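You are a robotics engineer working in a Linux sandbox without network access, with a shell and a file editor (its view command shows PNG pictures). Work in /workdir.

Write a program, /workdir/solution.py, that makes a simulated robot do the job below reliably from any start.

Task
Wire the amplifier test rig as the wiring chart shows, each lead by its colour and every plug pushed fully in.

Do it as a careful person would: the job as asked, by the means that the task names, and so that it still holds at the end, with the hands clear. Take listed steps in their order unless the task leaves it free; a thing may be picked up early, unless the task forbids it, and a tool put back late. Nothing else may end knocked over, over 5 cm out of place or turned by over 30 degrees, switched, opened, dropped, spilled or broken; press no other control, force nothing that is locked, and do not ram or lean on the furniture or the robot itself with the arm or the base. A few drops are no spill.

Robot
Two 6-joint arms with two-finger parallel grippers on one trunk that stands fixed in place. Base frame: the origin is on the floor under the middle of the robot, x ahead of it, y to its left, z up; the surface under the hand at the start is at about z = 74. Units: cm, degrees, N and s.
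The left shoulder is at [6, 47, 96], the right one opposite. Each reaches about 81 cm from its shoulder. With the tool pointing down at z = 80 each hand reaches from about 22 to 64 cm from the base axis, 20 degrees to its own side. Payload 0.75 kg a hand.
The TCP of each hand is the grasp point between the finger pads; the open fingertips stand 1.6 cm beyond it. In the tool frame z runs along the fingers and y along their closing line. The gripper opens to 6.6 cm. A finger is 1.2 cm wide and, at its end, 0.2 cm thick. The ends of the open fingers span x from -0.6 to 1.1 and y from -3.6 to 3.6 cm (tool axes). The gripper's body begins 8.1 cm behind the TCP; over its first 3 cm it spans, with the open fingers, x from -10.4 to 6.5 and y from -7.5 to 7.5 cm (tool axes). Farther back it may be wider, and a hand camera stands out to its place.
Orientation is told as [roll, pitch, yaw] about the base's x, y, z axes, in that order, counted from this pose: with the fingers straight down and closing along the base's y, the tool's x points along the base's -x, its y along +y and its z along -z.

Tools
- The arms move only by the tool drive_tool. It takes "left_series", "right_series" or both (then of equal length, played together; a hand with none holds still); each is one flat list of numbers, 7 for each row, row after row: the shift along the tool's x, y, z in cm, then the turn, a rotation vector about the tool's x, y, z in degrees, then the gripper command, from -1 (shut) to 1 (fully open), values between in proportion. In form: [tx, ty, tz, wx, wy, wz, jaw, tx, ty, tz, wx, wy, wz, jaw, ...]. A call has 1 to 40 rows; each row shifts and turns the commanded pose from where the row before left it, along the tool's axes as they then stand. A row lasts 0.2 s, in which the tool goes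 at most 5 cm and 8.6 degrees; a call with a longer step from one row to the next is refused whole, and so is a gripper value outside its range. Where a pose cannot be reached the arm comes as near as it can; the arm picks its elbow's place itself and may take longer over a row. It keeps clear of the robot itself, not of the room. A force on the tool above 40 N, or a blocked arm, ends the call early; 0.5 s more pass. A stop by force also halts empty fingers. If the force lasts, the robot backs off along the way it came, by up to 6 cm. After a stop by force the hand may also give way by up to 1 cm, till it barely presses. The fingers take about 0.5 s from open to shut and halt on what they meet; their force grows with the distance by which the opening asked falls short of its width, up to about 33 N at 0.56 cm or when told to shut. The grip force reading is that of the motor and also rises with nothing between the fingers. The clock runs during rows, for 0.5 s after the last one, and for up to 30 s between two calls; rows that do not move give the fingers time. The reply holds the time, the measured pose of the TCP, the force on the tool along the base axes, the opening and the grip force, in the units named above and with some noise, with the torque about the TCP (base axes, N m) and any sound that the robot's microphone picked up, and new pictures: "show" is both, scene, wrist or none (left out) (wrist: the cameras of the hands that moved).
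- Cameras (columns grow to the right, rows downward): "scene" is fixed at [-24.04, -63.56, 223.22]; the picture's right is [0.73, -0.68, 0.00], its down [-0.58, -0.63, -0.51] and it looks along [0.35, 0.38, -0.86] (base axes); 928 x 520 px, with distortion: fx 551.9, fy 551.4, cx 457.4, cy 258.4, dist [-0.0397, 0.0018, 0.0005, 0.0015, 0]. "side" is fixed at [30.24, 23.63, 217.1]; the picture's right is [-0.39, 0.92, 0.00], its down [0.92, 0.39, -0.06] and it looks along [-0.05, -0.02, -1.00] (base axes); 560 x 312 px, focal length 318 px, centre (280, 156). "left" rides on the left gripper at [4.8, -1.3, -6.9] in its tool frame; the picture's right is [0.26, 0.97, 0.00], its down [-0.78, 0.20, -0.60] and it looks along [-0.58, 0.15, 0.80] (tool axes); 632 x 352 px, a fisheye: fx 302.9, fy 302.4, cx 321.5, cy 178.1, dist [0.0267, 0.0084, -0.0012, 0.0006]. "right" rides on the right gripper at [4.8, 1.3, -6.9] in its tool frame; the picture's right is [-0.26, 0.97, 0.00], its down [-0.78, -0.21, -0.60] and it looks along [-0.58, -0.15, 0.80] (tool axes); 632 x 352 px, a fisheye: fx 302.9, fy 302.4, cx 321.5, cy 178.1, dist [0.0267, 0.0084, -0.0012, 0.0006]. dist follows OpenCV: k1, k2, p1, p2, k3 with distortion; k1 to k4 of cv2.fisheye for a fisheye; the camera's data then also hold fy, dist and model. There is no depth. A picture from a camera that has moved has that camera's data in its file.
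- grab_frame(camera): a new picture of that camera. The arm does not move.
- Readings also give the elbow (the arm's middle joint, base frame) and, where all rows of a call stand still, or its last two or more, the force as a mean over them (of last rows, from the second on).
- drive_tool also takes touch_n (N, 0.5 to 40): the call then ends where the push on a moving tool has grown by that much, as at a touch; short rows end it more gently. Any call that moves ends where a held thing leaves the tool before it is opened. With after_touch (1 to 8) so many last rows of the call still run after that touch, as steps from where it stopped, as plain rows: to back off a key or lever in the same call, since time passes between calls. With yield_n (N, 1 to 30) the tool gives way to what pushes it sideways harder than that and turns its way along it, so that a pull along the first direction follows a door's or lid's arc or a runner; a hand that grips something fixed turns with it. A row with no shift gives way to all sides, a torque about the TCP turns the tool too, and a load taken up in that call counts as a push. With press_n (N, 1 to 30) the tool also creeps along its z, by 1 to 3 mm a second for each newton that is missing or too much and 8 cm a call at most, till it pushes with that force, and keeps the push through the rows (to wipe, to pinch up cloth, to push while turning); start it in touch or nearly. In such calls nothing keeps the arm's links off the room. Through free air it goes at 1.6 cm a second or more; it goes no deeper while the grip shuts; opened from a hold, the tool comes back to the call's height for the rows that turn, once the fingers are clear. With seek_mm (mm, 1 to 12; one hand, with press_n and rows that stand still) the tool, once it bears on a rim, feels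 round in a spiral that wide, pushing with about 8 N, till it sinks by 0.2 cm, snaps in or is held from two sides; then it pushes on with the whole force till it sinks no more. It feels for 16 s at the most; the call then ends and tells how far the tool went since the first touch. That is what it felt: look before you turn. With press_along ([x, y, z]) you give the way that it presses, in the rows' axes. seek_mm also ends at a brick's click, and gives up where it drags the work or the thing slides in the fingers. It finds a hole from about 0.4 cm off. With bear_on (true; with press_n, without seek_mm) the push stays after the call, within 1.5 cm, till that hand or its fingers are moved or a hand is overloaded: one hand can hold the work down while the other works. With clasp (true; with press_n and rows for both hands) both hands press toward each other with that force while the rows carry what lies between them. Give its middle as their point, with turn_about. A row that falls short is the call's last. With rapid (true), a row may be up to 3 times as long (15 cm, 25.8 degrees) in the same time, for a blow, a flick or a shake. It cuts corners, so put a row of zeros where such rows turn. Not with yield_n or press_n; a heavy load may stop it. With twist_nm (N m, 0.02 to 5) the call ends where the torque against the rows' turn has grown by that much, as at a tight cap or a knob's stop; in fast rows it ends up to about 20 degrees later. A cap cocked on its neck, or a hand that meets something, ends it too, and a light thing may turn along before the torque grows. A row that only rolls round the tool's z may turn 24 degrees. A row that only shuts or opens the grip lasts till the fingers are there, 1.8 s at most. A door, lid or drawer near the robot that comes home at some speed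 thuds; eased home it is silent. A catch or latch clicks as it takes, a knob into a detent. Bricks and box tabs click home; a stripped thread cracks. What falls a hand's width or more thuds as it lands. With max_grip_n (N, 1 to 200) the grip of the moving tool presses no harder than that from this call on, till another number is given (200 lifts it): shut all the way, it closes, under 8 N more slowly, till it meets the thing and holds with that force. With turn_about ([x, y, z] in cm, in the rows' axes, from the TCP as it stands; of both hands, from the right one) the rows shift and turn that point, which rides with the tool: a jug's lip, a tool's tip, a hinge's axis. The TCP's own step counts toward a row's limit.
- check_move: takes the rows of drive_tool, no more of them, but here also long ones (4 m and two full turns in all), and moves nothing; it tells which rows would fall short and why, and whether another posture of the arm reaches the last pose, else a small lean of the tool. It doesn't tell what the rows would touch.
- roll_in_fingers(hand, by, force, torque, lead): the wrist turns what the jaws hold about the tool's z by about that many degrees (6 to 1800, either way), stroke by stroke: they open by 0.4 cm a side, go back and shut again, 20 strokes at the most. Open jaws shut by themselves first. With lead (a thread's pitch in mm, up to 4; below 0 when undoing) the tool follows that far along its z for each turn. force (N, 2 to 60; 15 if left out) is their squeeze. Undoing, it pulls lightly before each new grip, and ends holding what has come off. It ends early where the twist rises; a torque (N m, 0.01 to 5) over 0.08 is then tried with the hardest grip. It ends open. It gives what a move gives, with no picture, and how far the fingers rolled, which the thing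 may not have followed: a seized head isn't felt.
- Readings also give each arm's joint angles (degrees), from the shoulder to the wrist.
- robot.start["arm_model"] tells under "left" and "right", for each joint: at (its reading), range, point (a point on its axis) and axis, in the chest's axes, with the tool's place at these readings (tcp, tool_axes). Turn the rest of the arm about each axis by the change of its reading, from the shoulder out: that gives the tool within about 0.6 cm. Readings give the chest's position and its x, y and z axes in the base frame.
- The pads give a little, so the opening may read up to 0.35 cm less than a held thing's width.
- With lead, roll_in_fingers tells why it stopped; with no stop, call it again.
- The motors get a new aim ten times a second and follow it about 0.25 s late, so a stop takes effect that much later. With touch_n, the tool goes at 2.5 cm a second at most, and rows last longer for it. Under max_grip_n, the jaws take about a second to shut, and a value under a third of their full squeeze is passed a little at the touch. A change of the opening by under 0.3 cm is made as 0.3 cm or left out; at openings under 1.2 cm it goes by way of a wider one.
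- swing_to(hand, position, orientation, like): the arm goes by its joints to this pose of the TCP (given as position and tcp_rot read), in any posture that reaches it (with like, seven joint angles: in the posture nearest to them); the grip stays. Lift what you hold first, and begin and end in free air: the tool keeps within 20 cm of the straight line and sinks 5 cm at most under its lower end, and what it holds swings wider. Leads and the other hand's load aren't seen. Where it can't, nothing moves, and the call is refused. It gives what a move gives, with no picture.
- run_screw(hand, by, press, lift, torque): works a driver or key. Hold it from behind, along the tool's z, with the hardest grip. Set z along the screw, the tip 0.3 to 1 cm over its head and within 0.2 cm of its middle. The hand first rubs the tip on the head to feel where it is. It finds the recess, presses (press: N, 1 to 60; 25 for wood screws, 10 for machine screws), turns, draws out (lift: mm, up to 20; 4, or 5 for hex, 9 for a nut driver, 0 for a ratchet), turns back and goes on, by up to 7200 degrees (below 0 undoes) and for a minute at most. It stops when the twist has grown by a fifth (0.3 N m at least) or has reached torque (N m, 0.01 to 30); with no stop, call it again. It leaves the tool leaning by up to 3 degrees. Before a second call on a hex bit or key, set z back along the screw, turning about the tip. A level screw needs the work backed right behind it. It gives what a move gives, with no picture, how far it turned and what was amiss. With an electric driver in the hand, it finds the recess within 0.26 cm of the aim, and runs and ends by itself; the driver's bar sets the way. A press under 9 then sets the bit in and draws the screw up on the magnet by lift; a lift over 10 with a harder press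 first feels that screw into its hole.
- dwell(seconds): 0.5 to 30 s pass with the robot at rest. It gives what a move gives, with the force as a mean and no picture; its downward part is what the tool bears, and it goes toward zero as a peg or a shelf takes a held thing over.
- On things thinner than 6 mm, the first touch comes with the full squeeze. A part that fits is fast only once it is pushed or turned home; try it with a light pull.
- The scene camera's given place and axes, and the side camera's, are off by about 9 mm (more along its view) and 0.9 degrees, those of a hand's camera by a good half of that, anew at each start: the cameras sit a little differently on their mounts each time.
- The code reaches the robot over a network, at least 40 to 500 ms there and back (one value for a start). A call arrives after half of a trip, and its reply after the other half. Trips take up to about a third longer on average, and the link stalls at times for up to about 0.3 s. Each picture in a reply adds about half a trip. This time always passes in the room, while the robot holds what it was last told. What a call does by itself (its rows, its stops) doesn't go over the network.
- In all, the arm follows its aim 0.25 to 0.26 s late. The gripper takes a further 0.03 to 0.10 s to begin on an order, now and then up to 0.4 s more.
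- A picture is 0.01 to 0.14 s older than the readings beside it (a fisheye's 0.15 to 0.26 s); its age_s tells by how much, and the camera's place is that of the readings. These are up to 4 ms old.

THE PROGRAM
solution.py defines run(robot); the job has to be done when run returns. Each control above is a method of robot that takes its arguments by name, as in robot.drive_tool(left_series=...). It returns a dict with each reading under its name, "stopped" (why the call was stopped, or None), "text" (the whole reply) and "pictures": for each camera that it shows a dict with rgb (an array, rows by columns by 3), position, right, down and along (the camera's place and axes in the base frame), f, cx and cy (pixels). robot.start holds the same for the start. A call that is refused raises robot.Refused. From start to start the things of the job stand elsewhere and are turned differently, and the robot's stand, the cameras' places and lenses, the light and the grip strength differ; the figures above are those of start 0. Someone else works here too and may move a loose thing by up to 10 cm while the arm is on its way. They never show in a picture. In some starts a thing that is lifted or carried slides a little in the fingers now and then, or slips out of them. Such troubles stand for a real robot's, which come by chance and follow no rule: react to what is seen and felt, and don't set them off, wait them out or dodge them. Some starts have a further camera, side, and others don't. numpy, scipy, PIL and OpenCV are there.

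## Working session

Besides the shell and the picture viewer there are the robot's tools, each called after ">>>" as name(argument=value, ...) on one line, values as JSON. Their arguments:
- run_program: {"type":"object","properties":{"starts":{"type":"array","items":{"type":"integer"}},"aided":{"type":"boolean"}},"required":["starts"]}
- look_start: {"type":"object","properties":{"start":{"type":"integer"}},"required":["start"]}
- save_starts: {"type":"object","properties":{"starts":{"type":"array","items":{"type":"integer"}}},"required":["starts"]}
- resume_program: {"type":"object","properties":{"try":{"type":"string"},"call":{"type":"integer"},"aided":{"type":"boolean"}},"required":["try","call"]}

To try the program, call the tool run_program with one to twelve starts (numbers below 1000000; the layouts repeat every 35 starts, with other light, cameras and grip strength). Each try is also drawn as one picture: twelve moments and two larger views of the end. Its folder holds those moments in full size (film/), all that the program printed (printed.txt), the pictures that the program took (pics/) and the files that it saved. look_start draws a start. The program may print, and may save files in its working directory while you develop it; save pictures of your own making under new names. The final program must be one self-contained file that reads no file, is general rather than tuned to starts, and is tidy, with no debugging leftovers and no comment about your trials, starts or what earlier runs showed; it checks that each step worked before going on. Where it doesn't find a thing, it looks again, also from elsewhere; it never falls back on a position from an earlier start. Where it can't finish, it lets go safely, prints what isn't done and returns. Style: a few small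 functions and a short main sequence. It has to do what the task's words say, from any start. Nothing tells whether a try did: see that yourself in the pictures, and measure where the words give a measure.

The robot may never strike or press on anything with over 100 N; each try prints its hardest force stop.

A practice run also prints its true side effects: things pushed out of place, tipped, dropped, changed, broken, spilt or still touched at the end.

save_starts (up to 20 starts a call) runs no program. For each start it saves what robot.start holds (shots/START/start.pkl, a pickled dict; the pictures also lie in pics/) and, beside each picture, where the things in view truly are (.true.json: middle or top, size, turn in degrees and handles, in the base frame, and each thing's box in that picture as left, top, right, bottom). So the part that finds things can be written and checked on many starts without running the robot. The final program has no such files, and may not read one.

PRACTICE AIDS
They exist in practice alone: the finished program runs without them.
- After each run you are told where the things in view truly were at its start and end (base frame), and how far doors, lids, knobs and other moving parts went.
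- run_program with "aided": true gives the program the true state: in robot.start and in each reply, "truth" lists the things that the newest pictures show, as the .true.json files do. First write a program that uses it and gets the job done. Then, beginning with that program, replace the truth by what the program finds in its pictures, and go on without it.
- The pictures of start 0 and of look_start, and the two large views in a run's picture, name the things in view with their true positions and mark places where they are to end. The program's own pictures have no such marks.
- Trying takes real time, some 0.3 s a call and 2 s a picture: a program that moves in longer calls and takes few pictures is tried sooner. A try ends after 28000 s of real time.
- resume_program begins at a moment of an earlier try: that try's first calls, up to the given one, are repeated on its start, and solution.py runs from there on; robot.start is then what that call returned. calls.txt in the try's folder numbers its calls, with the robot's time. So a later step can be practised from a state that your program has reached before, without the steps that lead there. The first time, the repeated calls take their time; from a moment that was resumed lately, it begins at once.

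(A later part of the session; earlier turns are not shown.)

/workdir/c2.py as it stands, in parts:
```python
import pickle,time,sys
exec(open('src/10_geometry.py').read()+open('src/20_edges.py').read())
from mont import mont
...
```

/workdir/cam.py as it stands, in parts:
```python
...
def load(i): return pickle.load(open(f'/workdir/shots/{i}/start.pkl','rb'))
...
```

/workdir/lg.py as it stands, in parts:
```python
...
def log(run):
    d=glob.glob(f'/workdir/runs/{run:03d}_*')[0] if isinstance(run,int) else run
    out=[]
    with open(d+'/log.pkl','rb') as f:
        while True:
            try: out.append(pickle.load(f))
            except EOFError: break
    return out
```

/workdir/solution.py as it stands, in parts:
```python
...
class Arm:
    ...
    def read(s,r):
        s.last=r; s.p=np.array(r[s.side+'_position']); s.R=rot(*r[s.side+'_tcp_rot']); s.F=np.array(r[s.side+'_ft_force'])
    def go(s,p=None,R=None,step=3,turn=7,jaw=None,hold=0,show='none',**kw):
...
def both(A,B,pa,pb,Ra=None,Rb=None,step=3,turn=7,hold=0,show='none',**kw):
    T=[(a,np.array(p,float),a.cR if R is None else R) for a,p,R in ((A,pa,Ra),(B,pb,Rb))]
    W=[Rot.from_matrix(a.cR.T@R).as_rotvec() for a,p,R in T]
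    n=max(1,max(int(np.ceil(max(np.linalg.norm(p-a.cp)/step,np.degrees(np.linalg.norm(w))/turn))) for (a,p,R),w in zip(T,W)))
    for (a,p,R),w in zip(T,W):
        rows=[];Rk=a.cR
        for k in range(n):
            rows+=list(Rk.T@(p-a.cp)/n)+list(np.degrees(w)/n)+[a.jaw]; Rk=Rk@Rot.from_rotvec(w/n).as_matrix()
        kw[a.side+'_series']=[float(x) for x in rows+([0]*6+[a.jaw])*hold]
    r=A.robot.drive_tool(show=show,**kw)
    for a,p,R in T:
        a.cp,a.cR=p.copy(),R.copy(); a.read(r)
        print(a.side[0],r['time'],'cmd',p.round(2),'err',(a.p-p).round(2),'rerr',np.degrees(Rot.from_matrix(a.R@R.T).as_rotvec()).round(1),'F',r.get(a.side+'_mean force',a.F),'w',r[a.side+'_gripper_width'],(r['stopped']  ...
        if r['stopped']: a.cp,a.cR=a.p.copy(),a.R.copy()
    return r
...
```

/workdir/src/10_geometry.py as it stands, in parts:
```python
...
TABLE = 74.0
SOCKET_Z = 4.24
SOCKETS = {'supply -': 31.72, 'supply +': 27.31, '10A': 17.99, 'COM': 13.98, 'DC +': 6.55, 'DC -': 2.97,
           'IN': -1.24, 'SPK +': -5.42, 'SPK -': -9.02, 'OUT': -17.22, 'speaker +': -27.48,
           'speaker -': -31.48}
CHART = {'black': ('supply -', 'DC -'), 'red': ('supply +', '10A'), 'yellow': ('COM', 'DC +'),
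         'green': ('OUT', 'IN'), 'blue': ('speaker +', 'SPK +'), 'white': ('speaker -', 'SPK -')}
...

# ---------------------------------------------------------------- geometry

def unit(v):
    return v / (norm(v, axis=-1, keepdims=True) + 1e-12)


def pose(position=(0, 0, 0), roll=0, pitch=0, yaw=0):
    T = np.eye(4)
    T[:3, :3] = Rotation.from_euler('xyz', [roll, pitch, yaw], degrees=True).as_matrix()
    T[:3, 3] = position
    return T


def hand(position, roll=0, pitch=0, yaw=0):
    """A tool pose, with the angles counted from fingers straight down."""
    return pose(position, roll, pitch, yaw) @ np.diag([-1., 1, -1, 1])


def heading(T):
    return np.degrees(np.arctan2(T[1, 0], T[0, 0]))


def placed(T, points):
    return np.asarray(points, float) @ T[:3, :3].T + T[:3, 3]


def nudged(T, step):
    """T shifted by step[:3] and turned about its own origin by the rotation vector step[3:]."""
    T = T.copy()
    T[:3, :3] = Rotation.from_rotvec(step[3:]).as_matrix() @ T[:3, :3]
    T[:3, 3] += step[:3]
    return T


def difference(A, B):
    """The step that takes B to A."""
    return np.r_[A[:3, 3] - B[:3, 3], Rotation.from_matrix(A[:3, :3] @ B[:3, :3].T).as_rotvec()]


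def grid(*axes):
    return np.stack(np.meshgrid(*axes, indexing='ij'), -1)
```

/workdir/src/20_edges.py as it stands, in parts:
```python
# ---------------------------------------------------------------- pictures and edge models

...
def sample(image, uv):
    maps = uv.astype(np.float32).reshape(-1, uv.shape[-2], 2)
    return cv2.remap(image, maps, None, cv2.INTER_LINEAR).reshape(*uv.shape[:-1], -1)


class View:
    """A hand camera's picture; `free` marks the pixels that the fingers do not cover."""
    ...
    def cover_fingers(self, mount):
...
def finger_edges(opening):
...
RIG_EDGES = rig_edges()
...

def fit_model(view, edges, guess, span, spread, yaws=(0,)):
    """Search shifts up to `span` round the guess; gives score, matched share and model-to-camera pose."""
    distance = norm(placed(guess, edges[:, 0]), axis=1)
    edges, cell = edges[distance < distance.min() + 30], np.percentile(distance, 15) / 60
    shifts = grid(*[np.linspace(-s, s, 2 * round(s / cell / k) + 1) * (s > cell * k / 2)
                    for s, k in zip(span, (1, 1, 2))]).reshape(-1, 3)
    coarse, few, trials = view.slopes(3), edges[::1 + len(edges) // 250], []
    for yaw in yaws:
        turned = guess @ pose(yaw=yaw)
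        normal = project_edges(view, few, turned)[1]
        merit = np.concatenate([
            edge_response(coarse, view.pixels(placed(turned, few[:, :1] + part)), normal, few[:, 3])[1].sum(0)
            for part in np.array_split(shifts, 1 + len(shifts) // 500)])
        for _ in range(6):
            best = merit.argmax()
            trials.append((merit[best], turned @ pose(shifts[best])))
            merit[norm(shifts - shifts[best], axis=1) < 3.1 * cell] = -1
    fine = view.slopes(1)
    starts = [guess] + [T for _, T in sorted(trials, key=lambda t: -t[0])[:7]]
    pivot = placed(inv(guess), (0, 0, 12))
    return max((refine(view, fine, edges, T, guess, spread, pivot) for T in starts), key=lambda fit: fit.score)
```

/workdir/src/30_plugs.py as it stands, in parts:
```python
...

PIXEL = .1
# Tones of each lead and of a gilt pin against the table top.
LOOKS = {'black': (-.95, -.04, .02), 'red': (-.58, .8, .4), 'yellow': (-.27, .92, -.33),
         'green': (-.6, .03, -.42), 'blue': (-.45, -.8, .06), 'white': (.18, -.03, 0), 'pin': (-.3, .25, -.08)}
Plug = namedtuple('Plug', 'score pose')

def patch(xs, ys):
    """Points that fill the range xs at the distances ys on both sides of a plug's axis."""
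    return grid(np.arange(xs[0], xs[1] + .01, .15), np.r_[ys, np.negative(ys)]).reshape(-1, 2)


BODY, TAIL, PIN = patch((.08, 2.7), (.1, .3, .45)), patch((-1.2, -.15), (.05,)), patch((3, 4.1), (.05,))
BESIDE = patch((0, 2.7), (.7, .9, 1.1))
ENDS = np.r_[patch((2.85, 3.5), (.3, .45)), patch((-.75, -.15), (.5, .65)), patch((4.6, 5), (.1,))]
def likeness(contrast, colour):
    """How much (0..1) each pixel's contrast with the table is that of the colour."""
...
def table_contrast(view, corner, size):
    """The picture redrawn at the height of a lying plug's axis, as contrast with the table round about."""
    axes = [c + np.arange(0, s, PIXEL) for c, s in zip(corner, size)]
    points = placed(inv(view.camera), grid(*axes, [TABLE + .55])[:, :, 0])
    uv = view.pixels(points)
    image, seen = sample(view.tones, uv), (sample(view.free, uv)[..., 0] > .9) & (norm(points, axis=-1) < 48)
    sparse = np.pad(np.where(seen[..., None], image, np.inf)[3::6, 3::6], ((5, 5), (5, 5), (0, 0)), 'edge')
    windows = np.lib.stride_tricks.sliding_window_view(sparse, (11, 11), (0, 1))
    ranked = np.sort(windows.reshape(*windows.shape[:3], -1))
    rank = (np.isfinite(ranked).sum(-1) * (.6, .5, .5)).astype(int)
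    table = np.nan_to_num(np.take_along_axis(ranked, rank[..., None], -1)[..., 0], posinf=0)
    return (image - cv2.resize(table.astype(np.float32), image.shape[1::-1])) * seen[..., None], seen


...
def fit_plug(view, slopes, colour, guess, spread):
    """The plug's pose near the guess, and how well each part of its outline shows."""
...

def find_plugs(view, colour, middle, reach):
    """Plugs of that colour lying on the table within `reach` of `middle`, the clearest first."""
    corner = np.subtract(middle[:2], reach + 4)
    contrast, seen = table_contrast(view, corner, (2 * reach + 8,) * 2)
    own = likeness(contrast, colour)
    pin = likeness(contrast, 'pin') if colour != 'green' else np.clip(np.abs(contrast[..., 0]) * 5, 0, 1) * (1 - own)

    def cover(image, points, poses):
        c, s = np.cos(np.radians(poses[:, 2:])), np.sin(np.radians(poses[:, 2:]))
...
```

```bash
cd /workdir && python - <<'E'
import re
p='src/10_geometry.py'; s=open(p).read()
s=s.replace("T[:3, :3] = Rotation.from_rotvec(step[3:]).as_matrix() @ T[:3, :3]","T[:3, :3] = cv2.Rodrigues(step[3:])[0] @ T[:3, :3]")
s=s.replace('''def grid(*axes):''','''def level(T, height):
    """T laid flat at that height."""
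    return pose((*T[:2, 3], height), yaw=heading(T))


def wrapped(angle):
    return (angle + 180) % 360 - 180


def grid(*axes):''')
s=s.replace('''# ---------------------------------------------------------------- geometry
''','''class Unfinished(Exception):
    """A step that could not be done."""


# ---------------------------------------------------------------- geometry
''')
open(p,'w').write(s)
p='src/20_edges.py'; s=open(p).read()
s=s.replace('''def fit_model(view, edges, guess, span, spread, yaws=(0,)):
    """Search shifts up to `span` round the guess; gives score, matched share and model-to-camera pose."""''','''def share(fit):
    """How much of the model's visible edges was found in the picture."""
    return fit.matched.sum() / max(fit.visible.sum(), 60)


def fit_model(view, edges, guess, span, spread, yaws=(0,)):
    """The model's best fit within shifts of `span` round the guess."""''')
open(p,'w').write(s)
p='src/30_plugs.py'; s=open(p).read()
s=s.replace("'green': (-.6, .03, -.42)","'green': (-.53, -.13, -.41)")
s=s.replace("Plug = namedtuple('Plug', 'score pose')","Plug = namedtuple('Plug', 'score colour pose')")
s=s.replace("BESIDE = patch((0, 2.7), (.7, .9, 1.1))","BESIDE, JAWS = patch((0, 2.7), (.7, .9, 1.1)), patch((.3, 2.1), (.85, 1.1, 1.35))")
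i=s.index('def find_plugs')
s=s[:i]+'''def coverage(image, points, poses):
    """An image's mean over a plug's points, for plugs with their middles and headings at `poses`."""
    c, s = np.cos(np.radians(poses[:, 2:])), np.sin(np.radians(poses[:, 2:]))
    x, y = points[:, 0] - 1.35, points[:, 1]
    uv = np.stack([poses[:, 1:2] + s * x + c * y, poses[:, :1] + c * x - s * y], -1) / PIXEL
    return sample(image.astype(np.float32, copy=False), uv).mean((1, 2))


def plug_shapes(own, pin):
    """Score, middle and heading of each plug-shaped patch in the images of lead and pin colour."""
    def best_of(poses):
        poses = poses.reshape(-1, 3)
        merit = sum(weight * coverage(image, points, poses) for weight, image, points in (
            (1, own, BODY), (.3, own, TAIL), (.3, pin, PIN), (-.7, own, BESIDE), (-.5, own, ENDS)))
        return merit.max() / 1.6, poses[merit.argmax()]

    blobs = cv2.GaussianBlur(own, (0, 0), 4) - cv2.GaussianBlur(own, (0, 0), 14)
    peaks = np.argwhere((blobs > .25) & (blobs == cv2.dilate(blobs, np.ones((11, 11)))))
    coarse, fine = np.linspace(-.75, .75, 7), np.linspace(-.2, .2, 5)
    for peak in sorted(peaks, key=lambda p: -blobs[tuple(p)])[:25]:
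        _, rough = best_of(grid(coarse, coarse, np.arange(0, 360, 12)) + (*peak * PIXEL, 0))
        yield best_of(grid(fine, fine, np.arange(-9, 10, 3)) + rough)


def find_plugs(view, colours, middle, reach):
    """Plugs of these colours lying on the table within `reach` of `middle`, the freest first."""
    corner = np.subtract(middle[:2], reach + 4)
    contrast, seen = table_contrast(view, corner, (2 * reach + 8,) * 2)
    slopes, clutter, plugs = view.slopes(.8), norm(contrast, axis=-1) > .3, []
    for colour in colours:
        own = likeness(contrast, colour)
        pin = likeness(contrast, 'pin') if colour != 'green' else np.clip(abs(contrast[..., 0]) * 5, 0, 1) * (1 - own)
        for score, at in plug_shapes(own, pin):
            visible, body, tip, crowded = (coverage(image, points, at[None])[0] for image, points in (
                (seen, np.r_[BODY, PIN]), (own, BODY), (pin, PIN), (clutter, JAWS)))
            if score > .5 and visible > .9 and body > .6 and tip > .35:
                guess = pose((*corner + at[:2], TABLE + RADIUS), yaw=at[2]) @ pose((-1.35, 0, 0))
                plug, shown = fit_plug(view, slopes, colour, guess, (.3, .3, .01, .1, .1, 8))
                note('cand', colour, plug[:2, 3], heading(plug), 'score', score, body, tip, crowded, shown)
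                if shown.mean() > .15:
                    plugs.append(Plug(score + shown.mean() - 2 * crowded, colour, level(plug, TABLE + RADIUS)))
    return sorted(plugs, key=lambda plug: -plug.score)


'''
s=s.replace("[TABLE + .55]","[TABLE + RADIUS]").replace("PIXEL = .1\n","PIXEL, RADIUS = .1, .55\n")
open(p,'w').write(s)
E
cat > src/40_arms.py <<'E'
# ---------------------------------------------------------------- arms

JOINTS = [0, 1, 3, 4, 5, 6]
STIFFNESS = np.array([310, 340, 600, 150, 250, 60]) / np.radians(1)
# Where friction leaves each joint beside its command, after rising and after falling.
LAG = np.radians([[-.25, -.37, -.3, -.5, -.3, -.3], [.25, 1.03, .56, .5, .3, .3]])


class Arm:
    """A soft arm. `tool` is the true pose of its TCP: the read joints plus their `offsets`."""

    def __init__(self, robot, side):
        model, chest = robot.start['arm_model'][side], pose(robot.start['chest position'])
        chest[:3, :3] = np.transpose(robot.start['chest axes'])
        self.robot, self.side, self.sign = robot, side, 1 if side == 'left' else -1
        self.zero, self.limits = np.radians(model['at'])[JOINTS], np.radians(model['range'])[JOINTS]
        self.points, self.axes = placed(chest, model['point'])[JOINTS], unit(np.array(model['axis'])[JOINTS] @ chest[:3, :3].T)
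        self.rest = chest @ pose(model['tcp'])
        self.rest[:3, :3] = Rotation.from_matrix(chest[:3, :3] @ np.transpose(model['tool_axes'])).as_matrix()
        self.offsets, self.lag, self.mount, self.jaws, self.other = np.zeros(6), LAG.copy(), None, 6.6, None
        self.read(robot.start)
        self.command = self.joints

    @property
    def tool(self):
        return self.forward(self.joints + self.offsets)[0]

    def read(self, reply):
        side = self.side
        self.opening, self.picture = reply[side + '_gripper_width'], reply.get('pictures', {}).get(side)
        self.joints = self.solve(hand(reply[side + '_position'], *reply[side + '_tcp_rot']),
                                 np.radians(reply[side + '_joint angles'])[JOINTS])

    def forward(self, joints):
        """Tool pose and Jacobian at these joint angles."""
        T, axes, points = np.eye(4), [], []
        for axis, point, angle in zip(self.axes, self.points, joints - self.zero):
            axes.append(T[:3, :3] @ axis)
            points.append(placed(T, point))
            turn = cv2.Rodrigues(axis * angle)[0]
            T = T @ np.block([[turn, (point - turn @ point)[:, None]], [0, 0, 0, 1]])
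        T = T @ self.rest
        return T, np.c_[np.cross(axes, T[:3, 3] - points), axes].T

    def bearing(self, T):
        return np.degrees(np.arctan2(*(T[:2, 3] - self.points[0, :2])[::-1]))

    def coordinates(self, T):
        """Position, roll, pitch and yaw, with the yaw inside the wrist's range."""
        roll, pitch, yaw = Rotation.from_matrix((T @ hand((0, 0, 0)))[:3, :3]).as_euler('xyz', degrees=True)
        return np.r_[T[:3, 3], roll, pitch, self.bearing(T) + wrapped(yaw - self.bearing(T))]

    def solve(self, T, joints=None):
        if joints is None:
            bearing, yaw = self.bearing(T), self.coordinates(T)[5]
            joints = np.radians([bearing * self.axes[0, 2], 10, 90, 0, 70, (bearing - yaw) * self.axes[0, 2]])
        weights = np.repeat([1, 20], 3)
        for _ in range(40):
            here, J = self.forward(joints)
            miss, J = difference(T, here) * weights, J * weights[:, None]
            if norm(miss) < 1e-3:
                break
            step = np.linalg.solve(J.T @ J + .05 * np.eye(6), J.T @ miss)
            joints = joints + step * min(1, .3 / abs(step).max())
        return joints

    def reaches(self, T):
        """Whether the arm gets there with its elbow still bent."""
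        joints = self.solve(T)
        return (norm(difference(T, self.forward(joints)[0])) < .02 and joints[2] > np.radians(40)
                and np.all(abs(joints - self.limits.mean(1)) < np.ptp(self.limits, axis=1) / 2 - .05))

    def command_for(self, goal, push):
        """Joint command that brings the tool to rest at the goal, pressing with the force `push`."""
        joints = self.solve(goal) - self.offsets
        if norm(goal[:3, 3] - self.tool[:3, 3]) > 10:
            self.lag = LAG.copy()
        way = joints - self.joints
        lag = np.select([way > 4e-4, way < -4e-4], self.lag, np.clip(self.joints - self.command, *self.lag))
        return joints - lag + self.forward(joints)[1][:3].T @ push / STIFFNESS

    def learn_lag(self, before):
        lag, way, middle = self.joints - self.command, self.joints - before, self.lag.mean(0)
        self.lag[0] = np.where((way > 4e-4) & (lag < middle) | (lag < self.lag[0]), lag, self.lag[0])
        self.lag[1] = np.where((way < -4e-4) & (lag > middle) | (lag > self.lag[1]), lag, self.lag[1])
        self.lag = np.clip(self.lag, 4 * LAG[0], 4 * LAG[1])

    def series(self, ends, count, hold):
        poses = [hand(c[:3], *c[3:]) for c in np.linspace(*ends, count + 1)]
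        steps = [difference(inv(a) @ b, np.eye(4)) for a, b in zip(poses, poses[1:] + poses[-1:] * (hold + 1))]
        steps = steps[:count] + [np.zeros(6)] * hold
        return [float(v) for step in steps for v in (*step[:3], *np.degrees(step[3:]), self.jaws / 3.3 - 1)]

    def view(self):
        view = View(self.picture, self.opening)
        view.camera = self.tool @ self.mount
        view.cover_fingers(self.mount)
        return view


def drive(commands, speed=4, hold=1, look=False):
    """Take the arms to these joint commands together; False if the move was stopped."""
    ends = {arm: [arm.coordinates(arm.forward(q)[0]) for q in (arm.command, command)] for arm, command in commands.items()}
    count = int(max(max(norm(b[:3] - a[:3]) / speed, norm(b[3:] - a[3:]) / 6.5) for a, b in ends.values())) + 1
    if count + hold > 38:
        halves = {arm: (arm.command + command) / 2 for arm, command in commands.items()}
        return drive(halves, speed, 0) and drive(commands, speed, hold, look)
    series = {arm.side + '_series': arm.series(ends[arm], count, hold + look) for arm in commands}
    first = next(iter(commands))
    reply = first.robot.drive_tool(show='wrist' if look else 'none', **series)
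    for arm in (first, first.other):
        arm.read(reply)
        arm.command = arm.joints if reply['stopped'] else commands.get(arm, arm.command)
    return not reply['stopped']


def move(goals, push=None, **options):
    """Take the tools to these true poses: through free air, or pressing with the force `push`."""
    before = {arm: arm.joints for arm in goals}
    done = drive({arm: arm.command_for(goal, np.zeros(3) if push is None else push) for arm, goal in goals.items()}, **options)
    for arm in goals:
        note('move', arm.side[0], arm.coordinates(goals[arm]), 'err', difference(arm.tool, goals[arm]) * DEG, 'w', arm.opening)
        if done and push is None:
            arm.learn_lag(before[arm])
    return done


def set_jaws(arm, width):
    arm.jaws = width
    return drive({arm: arm.command}, hold=3)


def shifted(T, x=0, y=0, z=0):
    return pose((x, y, z)) @ T


def least_lean(arm, poses):
    """The smallest roll at which the arm reaches every pose that `poses(roll)` gives."""
    for roll in -arm.sign * np.arange(0, 41, 5):
        if all(arm.reaches(T) for T in poses(roll)):
            return roll
    raise Unfinished(f'the {arm.side} hand cannot reach the rig')


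E
python - <<'E'
p='/workdir/src/40_arms.py'; s=open(p).read()
s=s.replace('''        steps = [difference(inv(a) @ b, np.eye(4)) for a, b in zip(poses, poses[1:] + poses[-1:] * (hold + 1))]
        steps = steps[:count] + [np.zeros(6)] * hold
''','''        steps = [difference(inv(a) @ b, np.eye(4)) for a, b in zip(poses, poses[1:])] + [np.zeros(6)] * hold
''')
open(p,'w').write(s)
E
cat > src/50_rig.py <<'E'
# ---------------------------------------------------------------- finding the rig

OFFSET_SPREAD = np.radians([.9, .4, .4, 2, 1.5, 1.5])
# Place before the rig and roll, pitch and yaw of the left hand; the right hand mirrors them.
SURVEY = [((-11, 22, 23), 0, -15, 0), ((-10, 26, 19), 0, -10, 35), ((-11, 21, 18), 0, -10, -45),
          ((-15, 17, 12), -15, -25, 0), ((-15, 45, 16), 0, -15, -60), ((-9, 32, 13), 10, -20, 0)]


class Bench:
    """The two arms, the rig's pose and the colour that sits in each socket."""

    def __init__(self, robot):
        self.arms = left, right = Arm(robot, 'left'), Arm(robot, 'right')
        left.other, right.other = right, left
        self.rig, self.plugged, self.seated = pose((47, 0, TABLE)), {}, set()


def mirrored(arm, position, roll=0, pitch=0, yaw=0):
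    return hand(np.multiply(position, (1, arm.sign, 1)), roll * arm.sign, pitch, yaw * arm.sign)


def find_mounts(arms):
    """Find each camera's true place on its hand from the outline of the open fingers."""
    fits = {arm: [] for arm in arms}
    for spot in ((27, 42, 98), (24, 30, 92), (27, 55, 94), (22, 36, 88)):
        move({arm: mirrored(arm, spot, pitch=5) for arm in arms}, look=True)
        for arm in arms:
            camera = pose(arm.picture['position'])
            camera[:3, :3] = np.transpose([arm.picture[axis] for axis in ('right', 'down', 'along')])
            fits[arm].append(fit_model(View(arm.picture, arm.opening), finger_edges(arm.opening),
                                       inv(camera) @ arm.tool, (1.8, 1.8, 1.8), (.7, .7, .7, .4, .4, .4)))
            arm.mount = inv(max(fits[arm], key=share).to_camera)
            note('mount', arm.side, share(fits[arm][-1]), arm.mount[:3, 3])
        if all(max(map(share, fits[arm])) > .62 for arm in arms):
            return


def fit_rig(view, guess, span, spread):
    yaws = np.linspace(-6, 6, 5) if span[1] > 5 else (0,)
    fit = fit_model(view, RIG_EDGES, inv(view.camera) @ guess, span, spread, yaws)
    note('rigfit', span, fit.score, share(fit), difference(view.camera @ fit.to_camera, guess) * DEG)
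    return fit if share(fit) > .2 and fit.score > 25 else None


def calibrate(bench, sightings):
    """Find the joint offsets and the rig's pose that explain all sightings (arm, joints, fit)."""
    slack = np.diag(np.repeat([.07, np.radians(.15)], 3) ** 2)
    weights = [inv(np.linalg.cholesky(inv(fit.certainty + 1e-2 * np.eye(6)) + slack)) for *_, fit in sightings]

    def misfit(x):
        bench.rig, terms = pose(x[:3], yaw=x[3]), [[(x[2] - TABLE) / .03]]
        for arm, offsets in zip(bench.arms, x[4:].reshape(2, 6)):
            arm.offsets = offsets * OFFSET_SPREAD
        for weight, (arm, joints, fit) in zip(weights, sightings):
            seen = arm.forward(joints + arm.offsets)[0] @ arm.mount @ fit.to_camera
            terms.append(weight @ difference(inv(seen) @ bench.rig @ fit.pivot, fit.pivot))
        return np.concatenate(terms + [x[4:]])

    guess = np.r_[bench.rig[:3, 3], heading(bench.rig), *(arm.offsets / OFFSET_SPREAD for arm in bench.arms)]
    misfit(least_squares(misfit, guess, loss='soft_l1', f_scale=2, ftol=1e-5, max_nfev=30).x)
    note('calib', bench.rig[:3, 3], heading(bench.rig), *(np.degrees(a.offsets) for a in bench.arms), 'cost', norm(misfit(np.r_[bench.rig[:3, 3], heading(bench.rig), *(arm.offsets / OFFSET_SPREAD for arm in bench.arms)])) ** 2)


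def survey(bench):
    """Look at the rig from several sides, which also shows each arm's joint offsets."""
    find_mounts(bench.arms)
    sightings = []
    for tried, (spot, *angles) in enumerate(SURVEY * 2, 1):
        spot = spot if sightings else (*spot[:2], 23)
        move({arm: bench.rig @ mirrored(arm, spot, *angles) for arm in bench.arms}, look=True)
        for arm in bench.arms:
            known = sum(seer is arm for seer, *_ in sightings)
            fit = (known and fit_rig(arm.view(), bench.rig, (2.5, 2.5, 1), (2, 2, 2, 4, 4, 4))
                   or fit_rig(arm.view(), bench.rig, (10, 16, 2), (8, 8, 3, 4, 4, 6)))
            if fit:
                sightings.append((arm, arm.joints, fit))
                calibrate(bench, sightings)
        if tried >= len(SURVEY) and all(sum(seer is arm for seer, *_ in sightings) > 3 for arm in bench.arms):
            return
    raise Unfinished('the rig was not found')


def sight_rig(bench, arm, span=1.5):
    """The rig's pose as this arm's newest picture shows it, or None."""
    view = arm.view()
    fit = fit_rig(view, bench.rig, (span, span, 0), (span, span, .2, .25, .25, span))
    if fit:
        bench.rig = level(view.camera @ fit.to_camera @ fit.pivot, 0) @ pose(-fit.pivot[:3, 3] * (1, 1, 0))
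        bench.rig[2, 3] = TABLE
        return view.camera @ fit.to_camera


def locate_rig(bench, arm):
    """Look at the rig from well above, from further places if need be."""
    for spot in ((-7, 22, 19), (-10, 28, 23), (-4, 16, 23)):
        goal = bench.rig @ mirrored(arm, spot, pitch=-10)
        move({arm: shifted(arm.tool, z=max(0, TABLE + 13 - arm.tool[2, 3]))})
        move({arm: goal}, look=True)
        if sight_rig(bench, arm, 3) is not None or sight_rig(bench, arm, 12) is not None:
            return
    raise Unfinished('the rig is lost from sight')


def park(*arms):
    move({arm: mirrored(arm, (28, 52, 96), pitch=10) for arm in arms})


# ---------------------------------------------------------------- moving the rig

def draw_near(bench, face):
    """Hook the shut fingers behind the end units and pull the rig's front to x = face."""
    for _ in range(4):
        start, goal = bench.rig, pose((face, bench.rig[1, 3], TABLE))
        if start[0, 3] < face + 1.5 and abs(heading(start)) < 3:
            return

        def hook(arm, rig, x, z, roll):
            return rig @ pose((x, 31 * arm.sign, z), roll=roll) @ hand((0, 0, 0), pitch=-20)

        rolls = {arm: least_lean(arm, lambda roll: [hook(arm, start, 13.3, 7.4, roll)]) for arm in bench.arms}
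        for arm in bench.arms:
            arm.jaws = 0
        for x, z in ((3, 15), (12.3, 12), (13.3, 10), (13.3, 7.4)):
            move({arm: hook(arm, start, x, z, rolls[arm]) for arm in bench.arms})
        for part in (.1, 1):
            rig = nudged(start, part * difference(goal, start))
            move({arm: hook(arm, rig, 12.3, 7.4, rolls[arm]) for arm in bench.arms}, push=(-6, 0, 0), speed=1)
        bench.rig = shifted(goal, x=np.mean([placed(inv(goal), arm.tool[:3, 3])[0] - 12.3 for arm in bench.arms]))
        for x, z in ((13.5, 7.6), (13, 15)):
            move({arm: hook(arm, bench.rig, x, z, rolls[arm]) for arm in bench.arms})
        locate_rig(bench, bench.arms[0])
    raise Unfinished('the rig could not be drawn near')


E
cat > src/60_leads.py <<'E'
# ---------------------------------------------------------------- taking plugs and setting them in

RIM, HALF_IN, HOME = -4.45, -3.45, -2.75
SEARCH = [(27, 58, 97), (38, 58, 97), (19, 58, 97), (27, 38, 95), (33, 72, 95), (22, 70, 92), (43, 46, 93),
          (30, 20, 95), (20, 44, 91)]


def loose(bench, view, plugs):
    """Those of the plugs that lie beside the rig and are not a plugged one seen against the table."""
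    eye, kept = view.camera[:3, 3], []
    for plug in plugs:
        middle = placed(plug.pose, (1.35, 0, 0))
        x, y, _ = placed(inv(bench.rig), middle)
        above = placed(inv(bench.rig), middle + (eye - middle) * (SOCKET_Z - RADIUS) / (eye[2] - middle[2]))
        if not (x > -1 and abs(y) < 38) and all(np.hypot(above[0] + 2, above[1] - SOCKETS[socket]) > 2
                                                 for socket, colour in bench.plugged.items() if colour == plug.colour):
            kept.append(plug)
    return kept


def search(bench, arm, colours):
    """Loose plugs of these colours, seen from one place after another."""
    for spot in SEARCH:
        arm.jaws = 6.6
        goal = shifted(mirrored(arm, spot, pitch=15), y=bench.rig[1, 3])
        move({arm: shifted(arm.tool, z=max(0, TABLE + 11 - arm.tool[2, 3]))})
        move({arm: goal}, look=True)
        view = arm.view()
        yield from loose(bench, view, find_plugs(view, colours, goal[:3, 3] + (6, 0, 0), 22))[:2]


def over(arm, plug, back=0, up=0):
    """The tool's pose for gripping a lying plug, turned a little where the wrist's range ends."""
    turn = wrapped(heading(plug) - arm.bearing(plug))
    return plug @ pose((1.3, 0, 0), yaw=np.clip(turn, -163, 163) - turn) @ hand((-.45 - back, 0, 1.25 + up), pitch=-25)


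def look_closely(bench, arm, plug):
    """The plug's pose from right above it, or None if it is not there."""
    arm.jaws, where = 4.2, plug.pose
    for _ in range(3):
        move({arm: over(arm, where, 2, 10)})
        move({arm: over(arm, where, 2, 4.5)}, look=True)
        view = arm.view()
        found = loose(bench, view, find_plugs(view, [plug.colour], placed(where, (1.35, 0, 0)), 6))
        if not found:
            return None
        last, where = where, min((p.pose for p in found), key=lambda T: norm(difference(T, where)))
        note('close', plug.colour, where[:3, 3], heading(where), 'moved', difference(where, last) * DEG, truth(where))
        if norm(difference(where, last) * (1, 1, 1, 0, 0, 5)) < 1.5:
            return where


def take(arm, plug):
    """Grip the plug and lift it; gives the tool's pose in the plug's frame, or None."""
    arm.jaws = 2.4
    for up in (2.2, 1.3, .7):
        move({arm: over(arm, plug, up=up)})
    move({arm: over(arm, plug)}, push=(0, 0, -3))
    set_jaws(arm, 0)
    tool, width = arm.tool, arm.opening
    pad = placed(tool, (.3, 0, 1.2))
    held = pose((*pad[:2], min(placed(tool, (.78, 0, 1.6))[2], TABLE + .1) + RADIUS), yaw=heading(tool @ pose(yaw=90)) + 90)
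    held = held @ pose((placed(inv(held), plug[:3, 3])[0], 0, 0))
    note('take', width, 'tip z', placed(tool, (.78, 0, 1.6))[2], 'held-plug', difference(held, plug) * DEG, truth(held))
    if not .85 < width < 1.2:
        set_jaws(arm, 2.4)
    move({arm: shifted(tool, z=3)}, speed=1.5)
    note('lifted', arm.opening, truth(arm.tool @ inv(tool) @ held))
    return inv(held) @ tool if holds(arm) else None


def holds(arm):
    return arm.jaws == 0 and .8 < arm.opening < 1.25


def at_socket(rig, socket, x, y=0, z=0, roll=0):
    """A plug's pose before its socket, with its rear shoulder at x."""
    return rig @ pose((x, SOCKETS[socket] + y, SOCKET_Z + z), roll=roll)


def carry(bench, arm, grip, socket, roll):
    """Bring the held plug round the front of the rig to where its socket is in view."""
    x, y, _ = placed(inv(bench.rig), (arm.tool @ inv(grip))[:3, 3])
    turn = wrapped(arm.coordinates(arm.tool)[5])
    for goal, look in ((shifted(arm.tool, z=4), False),
                       (bench.rig @ pose((min(x, -12), y - 4 * arm.sign, 9), yaw=turn / 2) @ grip, False),
                       (at_socket(bench.rig, socket, -12, 3 * arm.sign, 6, roll) @ grip, False),
                       (at_socket(bench.rig, socket, -8.5, 0, 6, roll) @ grip, True)):
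        if not (move({arm: goal}, speed=3, look=look) and holds(arm)):
            return False
    return True


def set_in(bench, arm, grip, socket, roll):
    """Slide the held plug's pin into the socket until it stays; on the rim, try a little aside."""
    rig = sight_rig(bench, arm)
    for y, z in ((0, 0), (0, .45), (0, -.45), (.4, 0), (-.4, 0)):
        if rig is None:
            return False
        for gap in (3.5, 2.2, 1.2, .6):
            move({arm: at_socket(rig, socket, RIM - gap, y, z, roll) @ grip})
        note('before', truth(arm.tool @ inv(grip)), 'rel', placed(inv(rig), (arm.tool @ inv(grip))[:3, 3]) - (0, SOCKETS[socket], SOCKET_Z))
        move({arm: at_socket(rig, socket, HALF_IN, y, z, roll) @ grip}, push=(9, 0, 0), speed=.5, look=True)
        if not holds(arm):
            return False
        rig = sight_rig(bench, arm)
        depth = None if rig is None else (inv(rig) @ arm.tool @ inv(grip))[0, 3]
        note('depth', socket, depth, truth(arm.tool @ inv(grip)))
        if depth is not None and depth > HALF_IN - .35:
            return True
    return False


def let_go(arm):
    """Ease off, open a little and draw the fingers back along themselves."""
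    move({arm: arm.tool}, push=(0, 0, 0))
    tool = arm.tool
    set_jaws(arm, 2.1)
    move({arm: tool @ pose((0, 0, -3.5))}, speed=1.5)


def put_down(bench, arm, grip):
    """Lay the held plug on the free table in front of the rig's end."""
    spot = bench.rig @ pose((-13, placed(inv(bench.rig), arm.tool[:3, 3])[1] + 5 * arm.sign, RADIUS))
    move({arm: shifted(arm.tool, x=-3)})
    for up in (5, 1.2, .2):
        move({arm: shifted(spot, z=up) @ grip})
    let_go(arm)


def plug_in(bench, arm, colours):
    """Take one loose plug of these colours and set it into its lead's nearest free socket."""
    for plug in search(bench, arm, colours):
        where = look_closely(bench, arm, plug)
        grip = None if where is None else take(arm, where)
        if grip is None:
            continue
        socket = next(s for s in CHART[plug.colour] if s not in bench.plugged)
        note('=====', plug.colour, socket)
        roll = least_lean(arm, lambda roll: [at_socket(bench.rig, socket, HOME, 0, 0, roll) @ grip])
        if carry(bench, arm, grip, socket, roll) and set_in(bench, arm, grip, socket, roll):
            let_go(arm)
            bench.plugged[socket] = plug.colour
            arm.jaws = 6.6
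            move({arm: at_socket(bench.rig, socket, -6.5, 0, 7, roll) @ hand((0, 0, 0), pitch=-15)}, look=True)
            sight_rig(bench, arm)
            note('after', truth(at_socket(bench.rig, socket, HALF_IN)))
        elif holds(arm):
            put_down(bench, arm, grip)
        return
    raise Unfinished(f'no loose {" or ".join(colours)} plug was found')


def plug_all(bench, arm):
    """Set in both plugs of each lead on this arm's side, one lead after the other."""
    for _ in range(16):
        missing = {colour: sum(s not in bench.plugged for s in sockets) for colour, sockets in CHART.items()
                   if SOCKETS[sockets[0]] * arm.sign > 0}
        colours = [c for c in missing if missing[c] == 1] or [c for c in missing if missing[c]]
        if not colours:
            return park(arm)
        plug_in(bench, arm, colours)
    raise Unfinished(f'the {" and ".join(colours)} plugs would not go in')


E
cat > src/90_main.py <<'E'
def run(robot):
    bench = Bench(robot)
    try:
        survey(bench)
        draw_near(bench, 41)
        park(*bench.arms)
        for arm in bench.arms:
            plug_all(bench, arm)
    except Unfinished as trouble:
        print('Not done:', trouble)
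E
cat > dev.py <<'E'


# ======================= development harness
import pickle, os, traceback, time as _time
DEG = np.array([1, 1, 1, 57.3, 57.3, 57.3])
np.set_printoptions(precision=2, suppress=True, linewidth=250)
class Rec:
    def __init__(s, robot, replay=None, upto=0, out='.'):
        s.r = robot; s.n = 0; s.old = []; s.f = open(out + '/log.pkl', 'wb'); s.notes = open(out + '/notes.txt', 'w'); s.Refused = getattr(robot, 'Refused', ValueError)
        if replay:
            with open(replay + '/log.pkl', 'rb') as f:
                try:
                    while len(s.old) <= upto: s.old.append(pickle.load(f))
                except EOFError: pass
        s.start = s.last = s.old[0][2] if s.old else robot.start; s.truth = []; s.dump('start', {}, s.start)
    def dump(s, name, kw, res): pickle.dump((name, kw, res), s.f); s.f.flush()
    def __getattr__(s, name):
        def call(**kw):
            s.n += 1
            if s.n < len(s.old):
                res = s.old[s.n][2]; s.old[s.n - 1] = None
                o = s.old[s.n][1]
                if any(k not in o or np.shape(o[k]) != np.shape(kw[k]) or (np.ndim(kw[k]) and np.abs(np.subtract(o[k], kw[k])).max() > .05) for k in kw): note('REPLAY DIFFERS')
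            elif s.r is None: raise SystemExit
            else: res = getattr(s.r, name)(**kw)
            s.dump(name, kw, res); s.last = res
            if res.get('pictures'): s.truth = res.get('truth', [])
            if res.get('stopped'): note('STOPPED', res['stopped'][:150])
            ex = [l for l in res.get('text', '').split('\n') if l and not l.startswith(('left_', 'right_', 'chest', 'time', 'stopped'))]
            if ex: note('TEXT', ' | '.join(ex)[:200])
            return res
        return call
def note(*a):
    f = lambda v: f'{v:.2f}' if isinstance(v, (float, np.floating)) else str(v)
    print(REC.n, f"t{REC.last.get('time', 0):.0f}", *map(f, a), file=REC.notes, flush=True)
def truth(T):
    c = placed(T, (1.75, 0, 0)); ts = [t for t in REC.last.get('truth', []) if 'plug' in t['name']]
    if not ts: return ''
    t = min(ts, key=lambda t: norm(t['centre'] - c))
    return f"TRUE d{placed(inv(T), t['centre']) - (1.75, 0, 0)} yaw{wrapped(t['yaw'] + 90 - heading(T)):.0f} tilt{t['tilt']}"
def force(arm): return np.array(REC.last.get(arm.side + '_mean force', REC.last[arm.side + '_ft_force']))
_run = run
def run(robot, out='.'):
    global REC
    REC = Rec(robot, *REPLAY, out=out); t0 = _time.time()
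    try: _run(REC)
    except SystemExit: pass
    except Exception: print(traceback.format_exc()[-900:])
    print('calls', REC.n, 'sim', REC.last.get('time'), 'real', round(_time.time() - t0))
E
cat > build.py <<'E'
"""build.py [final | FOLDER CALL]"""
import sys,glob,re
src=''.join(open(f).read() for f in sorted(glob.glob('/workdir/src/*.py')))
if sys.argv[1:]==['final']:
    src=''.join(l for l in src.splitlines(True) if not l.lstrip().startswith('note('))
else:
    rp=('/workdir/runs/'+sys.argv[1],int(sys.argv[2])) if len(sys.argv)>2 else (None,0)
    src+=open('/workdir/dev.py').read()+f'REPLAY = {rp}\n'
open('/workdir/solution.py','w').write(src); compile(src,'solution.py','exec'); print(len(src.splitlines()),'lines')
E
cat > replay.py <<'E'
"""replay.py FOLDER [CALL]: run src offline against a log -> /tmp/rp/notes.txt"""
import sys,glob,os
os.makedirs('/tmp/rp',exist_ok=True)
exec(''.join(open(f).read() for f in sorted(glob.glob('/workdir/src/*.py')))+open('/workdir/dev.py').read())
REPLAY=('/workdir/runs/'+sys.argv[1],int(sys.argv[2]) if len(sys.argv)>2 else 10**6)
run(None,'/tmp/rp')
E
python build.py && python - <<'E'
import pickle,time
exec(open('/workdir/solution.py').read())
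class R: start=pickle.load(open('/workdir/shots/0/start.pkl','rb'))
b=Bench(R); L,Q=b.arms
t=time.time()
for i in range(100): L.forward(L.joints)
print((time.time()-t)*10,'ms'); print(L.tool,np.degrees(L.joints))
grip=hand((.85,0,1.25),pitch=-25)
for face in (41,38):
  for y0 in (-8,0,13):
    rig=pose((face,y0,74)); o=[]
    for a,s in ((L,'DC -'),(L,'COM'),(Q,'IN'),(Q,'SPK -'),(Q,'OUT')):
        try:
            r=least_lean(a,lambda roll:[at_socket(rig,s,HOME,0,0,roll)@grip]); o.append(f"{s} {r} {np.degrees(a.solve(at_socket(rig,s,HOME,0,0,r)@grip)).round(0)}")
        except Unfinished: o.append(s+' NO')
    print(face,y0,*o)
for x0 in (52.7,):
  for y0 in (-8,0,13):
    for a in b.arms:
        f=lambda roll:[pose((x0,y0,74))@pose((13.3,31*a.sign,7.4),roll=roll)@hand((0,0,0),pitch=-20)]
        try: r=least_lean(a,f); print(y0,a.side,r,np.degrees(a.solve(f(r)[0])).round(0))
        except Unfinished: print(y0,a.side,'NO')
E
```

```text
883 lines
0.19256353378295898 ms
[[ -1.     0.    -0.01  30.08]
 [  0.     1.     0.    40.75]
 [  0.01   0.    -1.   104.62]
 [  0.     0.     0.     1.  ]] [ 14.59 -20.46 113.51  -0.08  87.44  14.55]
41 -8 DC - 0 [ 65.  59.  47. -25.  64.  74.] COM 0 [ 59.  39.  87. -31.  45.  80.] IN 0 [ 57.  35.  95. -33.  40.  81.] SPK - 0 [ 51.  27. 111. -39.  31.  83.] OUT 0 [ 41.  20. 125. -47.  22.  84.]
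41 0 DC - 0 [ 61.  44.  78. -29.  49.  78.] COM 0 [ 53.  30. 105. -37.  35.  82.] IN 0 [ 62.  47.  73. -28.  52.  78.] SPK - 0 [ 57.  36.  94. -33.  41.  81.] OUT 0 [ 50.  27. 112. -39.  31.  83.]
41 13 DC - 0 [ 52.  28. 109. -38.  32.  82.] COM 0 [ 39.  18. 128. -49.  21.  84.] IN 20 [ 65.  61.  47. -20.  46.  80.] SPK - 0 [ 64.  57.  53. -26.  62.  75.] OUT 0 [ 60.  42.  82. -30.  47.  79.]
38 -8 DC - 0 [ 67.  56.  54. -26.  62.  78.] COM 0 [ 62.  37.  91. -32.  44.  84.] IN 0 [ 60.  33.  99. -35.  40.  86.] SPK - 0 [ 54.  25. 116. -42.  31.  89.] OUT 0 [ 45.  17. 130. -52.  22.  92.]
38 0 DC - 0 [ 64.  41.  83. -30.  48.  83.] COM 0 [ 57.  28. 110. -39.  34.  88.] IN 0 [ 65.  44.  78. -29.  51.  82.] SPK - 0 [ 60.  33.  99. -35.  40.  86.] OUT 0 [ 54.  25. 116. -42.  31.  89.]
38 13 DC - 0 [ 55.  26. 114. -41.  32.  88.] COM 0 [ 43.  16. 133. -54.  21.  92.] IN 15 [ 68.  61.  45. -22.  53.  82.] SPK - 0 [ 67.  54.  59. -27.  60.  79.] OUT 0 [ 63.  40.  86. -31.  46.  83.]
-8 left 0 [24. 60. 41. -9. 61. 27.]
-8 right 0 [ 9. 48. 65. -4. 47. 11.]
0 left 0 [17. 52. 58. -7. 52. 20.]
0 right 0 [17. 52. 58. -7. 52. 20.]
13 left 0 [ 3. 46. 67. -2. 46.  4.]
13 right 15 [24. 60. 41.  6. 54. 25.]
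```

```bash
cd /workdir && python - <<'E'
p='src/40_arms.py'; s=open(p).read()
s=s.replace('''        """Whether the arm gets there with its elbow still bent."""
        joints = self.solve(T)
        return (norm(difference(T, self.forward(joints)[0])) < .02 and joints[2] > np.radians(40)
''','''        """Whether the arm gets there with its elbow and its wrist still bent."""
        joints = self.solve(T)
        return (norm(difference(T, self.forward(joints)[0])) < .02
                and joints[2] > np.radians(40) and joints[4] * np.cos(joints[3]) > np.radians(13)
''')
i=s.index('def least_lean')
s=s[:i]+'''def least_lean(arm, make, pitches):
    """The first pitch, and the smallest roll with it, at which the arm reaches all of `make(pitch, roll)`."""
    for most in (10, 40):
        for pitch in pitches:
            for roll in -arm.sign * np.arange(0, most + 1, 5):
                if all(arm.reaches(T) for T in make(pitch, roll)):
                    return pitch, roll


'''
open(p,'w').write(s)

p='src/50_rig.py'; s=open(p).read()
i=s.index('def draw_near')
s=s[:i]+'''def finger_at(rig, position, pitch, roll):
    """A tool pose at a place in the rig's frame, leaning back and then sideways."""
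    return rig @ pose(position, roll=roll) @ hand((0, 0, 0), pitch=pitch)


def draw_near(bench, face):
    """Hook the shut fingers behind the end units and pull the rig's front to x = face."""
    def hooks(rig, x, z):
        return {arm: finger_at(rig, (x, 31 * arm.sign, z), *leans[arm]) for arm in bench.arms}

    for _ in range(4):
        start, goal = bench.rig, pose((face, bench.rig[1, 3], TABLE))
        if start[0, 3] < face + 1.5 and abs(heading(start)) < 3:
            return
        leans = {arm: least_lean(arm, lambda *lean: [finger_at(start, (13.3, 31 * arm.sign, 7.4), *lean)], (-20, -10))
                 for arm in bench.arms}
        if None in leans.values():
            break
        for arm in bench.arms:
            arm.jaws = 0
        for x, z in ((3, 15), (12, 12), (13.3, 10), (13.3, 7.4)):
            move(hooks(start, x, z))
        for part in (.1, 1):
            move(hooks(nudged(start, part * difference(goal, start)), 12.3, 7.4), push=(-6, 0, 0), speed=1)
        bench.rig = shifted(goal, x=np.mean([arm.tool[0, 3] for arm in bench.arms]) - 12.3 - face)
        for x, z in ((13.5, 7.6), (13, 15)):
            move(hooks(bench.rig, x, z))
        locate_rig(bench, bench.arms[0])
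    raise Unfinished('the rig could not be drawn near')


'''
open(p,'w').write(s)

p='src/60_leads.py'; s=open(p).read()
i=s.index('def over('); j=s.index('def holds(')
s=s[:i]+'''def gripping(pitch):
    """The tool's pose in a plug's frame, with the pads on its body and their ends on the table."""
    tip = placed(hand((0, 0, 0), pitch=pitch), (.78, 0, 1.6))
    return hand((.8 - tip[0], 0, -tip[2] - RADIUS), pitch=pitch)


def over(arm, plug, pitch, up=0):
    """The tool's pose for gripping a lying plug, turned a little where the wrist's range ends."""
    turn = wrapped(heading(plug) - arm.bearing(plug))
    return plug @ pose((1.3, 0, up), yaw=np.clip(turn, -163, 163) - turn) @ pose((-1.3, 0, 0)) @ gripping(pitch)


def look_closely(bench, arm, plug, pitch):
    """The plug's pose from right above it, or None if it is not there."""
    arm.jaws, where = 4.2, plug.pose
    move({arm: over(arm, where, pitch, 6) @ pose((0, 0, -5))})
    for _ in range(3):
        move({arm: over(arm, where, pitch) @ pose((0, 0, -5))}, look=True)
        view = arm.view()
        found = loose(bench, view, find_plugs(view, [plug.colour], placed(where, (1.35, 0, 0)), 6))
        if not found:
            return None
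        last, where = where, min((p.pose for p in found), key=lambda T: norm(difference(T, where)))
        note('close', plug.colour, where[:3, 3], heading(where), 'moved', difference(where, last) * DEG, truth(where))
        if norm(difference(where, last) * (1, 1, 1, 0, 0, 5)) < 1.5:
            return where


def take(arm, plug, pitch):
    """Grip the plug and lift it; gives the tool's pose in the plug's frame, or None."""
    arm.jaws = 2.4
    for up in (2.2, 1.3, .7):
        move({arm: over(arm, plug, pitch, up)})
    move({arm: over(arm, plug, pitch)}, push=(0, 0, -3))
    set_jaws(arm, 0)
    tool, tip = arm.tool, placed(arm.tool, (.78, 0, 1.6))
    held = pose((*placed(tool, (.3, 0, 1.2))[:2], min(tip[2], TABLE + .1) + RADIUS), yaw=heading(tool @ pose(yaw=90)) - 90)
    held = held @ pose((placed(inv(held), plug[:3, 3])[0], 0, 0))
    note('take', arm.opening, 'tip z', tip[2], 'held-plug', difference(held, plug) * DEG, truth(held))
    if not holds(arm):
        set_jaws(arm, 2.4)
    move({arm: shifted(tool, z=3)}, speed=1.5)
    note('lifted', arm.opening, truth(arm.tool @ inv(tool) @ held))
    return inv(held) @ tool if holds(arm) else None


'''+s[j:]
s=s.replace('''        where = look_closely(bench, arm, plug)
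        grip = None if where is None else take(arm, where)
        if grip is None:
            continue
        socket = next(s for s in CHART[plug.colour] if s not in bench.plugged)
        note('=====', plug.colour, socket)
        roll = least_lean(arm, lambda roll: [at_socket(bench.rig, socket, HOME, 0, 0, roll) @ grip])
''','''        socket = next(s for s in CHART[plug.colour] if s not in bench.plugged)
        lean = least_lean(arm, lambda pitch, roll: [over(arm, plug.pose, pitch)] + [
            at_socket(bench.rig, socket, x, roll=roll) @ gripping(pitch) for x in (HOME, RIM - 4)], (-25, -15, -5, 3))
        note('=====', plug.colour, socket, lean, plug.pose[:3, 3], heading(plug.pose), truth(plug.pose))
        if lean is None:
            continue
        pitch, roll = lean
        where = look_closely(bench, arm, plug, pitch)
        grip = None if where is None else take(arm, where, pitch)
        if grip is None:
            continue
''')
s=s.replace("move({arm: at_socket(bench.rig, socket, -6.5, 0, 7, roll) @ hand((0, 0, 0), pitch=-15)}, look=True)","move({arm: finger_at(bench.rig, (-6, SOCKETS[socket] + arm.sign * abs(roll) / 8, 11), max(pitch, -15), roll)}, look=True)")
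s=s.replace("return arm.jaws == 0 and .8 < arm.opening < 1.25","return arm.jaws == 0 and .8 < arm.opening < 1.2")
open(p,'w').write(s)
E
python build.py && python - <<'E'
import pickle,time
exec(open('/workdir/solution.py').read())
for p in (-25,-15,-5,3): g=gripping(p); print(g[:3,3], heading(g@pose(yaw=90))-90)
E
```

```text
900 lines
[0.83 0.   1.23] 1.4210854715202004e-14
[1.14 0.   1.2 ] 1.4210854715202004e-14
[1.44 0.   1.11] 1.4210854715202004e-14
[1.66 0.   1.01] 1.4210854715202004e-14
```

>>> run_program(starts=[0], aided=true)

```text
start 0: the program ran to its end; ended at 356 s after 199 calls; force stops 0; side effects: none; picture: runs/020_start0/film.png
truly, at the start (base frame, cm): patch lead middle [36.1, 70.9, 74.2]; banana plug middle [36.5, 59.5, 74.6], turned -168.0 degrees; banana plug middle [40.2, 60.3, 74.6], turned -168.0 degrees; patch lead middle [23.2, 85.1, 74.2]; banana plug middle [26.0, 74.1, 74.6], turned -156.0 degrees; banana plug middle [29.4, 75.7, 74.6], turned -156.0 degrees; patch lead middle [32.1, 69.8, 74.4]; banana plug middle [29.0, 58.7, 74.6], turned 178.0 degrees; banana plug middle [32.8, 58.6, 74.6], turned 178.0 degrees; patch lead middle [34.0, -70.1, 74.2]; jack plug middle [35.7, -60.9, 74.6], turned 8.0 degrees; jack plug middle [39.5, -60.4, 74.6], turned 8.0 degrees; patch lead middle [25.6, -58.8, 74.2]; banana plug middle [24.3, -47.5, 74.6], turned -3.0 degrees; banana plug middle [28.1, -47.7, 74.6], turned -3.0 degrees; patch lead middle [43.2, -60.8, 74.2]
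truly, at the end (base frame, cm): patch lead middle [35.8, 28.4, 77.7]; banana plug middle [44.1, 25.1, 78.3], turned 85.0 degrees; banana plug middle [44.8, 34.3, 78.3], turned -94.0 degrees; patch lead middle [33.3, 17.8, 75.3]; banana plug middle [35.2, 27.9, 74.6], turned -13.0 degrees; banana plug middle [43.7, 21.1, 78.3], turned -95.0 degrees; patch lead middle [36.9, 25.0, 77.0]; banana plug middle [45.0, 38.7, 78.3], turned -93.0 degrees; banana plug middle [42.9, 10.1, 78.3], turned -95.0 degrees; patch lead middle [34.0, -70.1, 74.2]; jack plug middle [35.7, -60.9, 74.6], turned 8.0 degrees; jack plug middle [39.5, -60.4, 74.6], turned 8.0 degrees; patch lead middle [25.6, -58.8, 74.2]; banana plug middle [24.3, -47.5, 74.6], turned -3.0 degrees; banana plug middle [28.1, -47.7, 74.6], turned -3.0 degrees; patch lead middle [43.2, -60.8, 74.2]
Not done: no loose yellow plug was found
calls 199 sim 355.5 real 919
```

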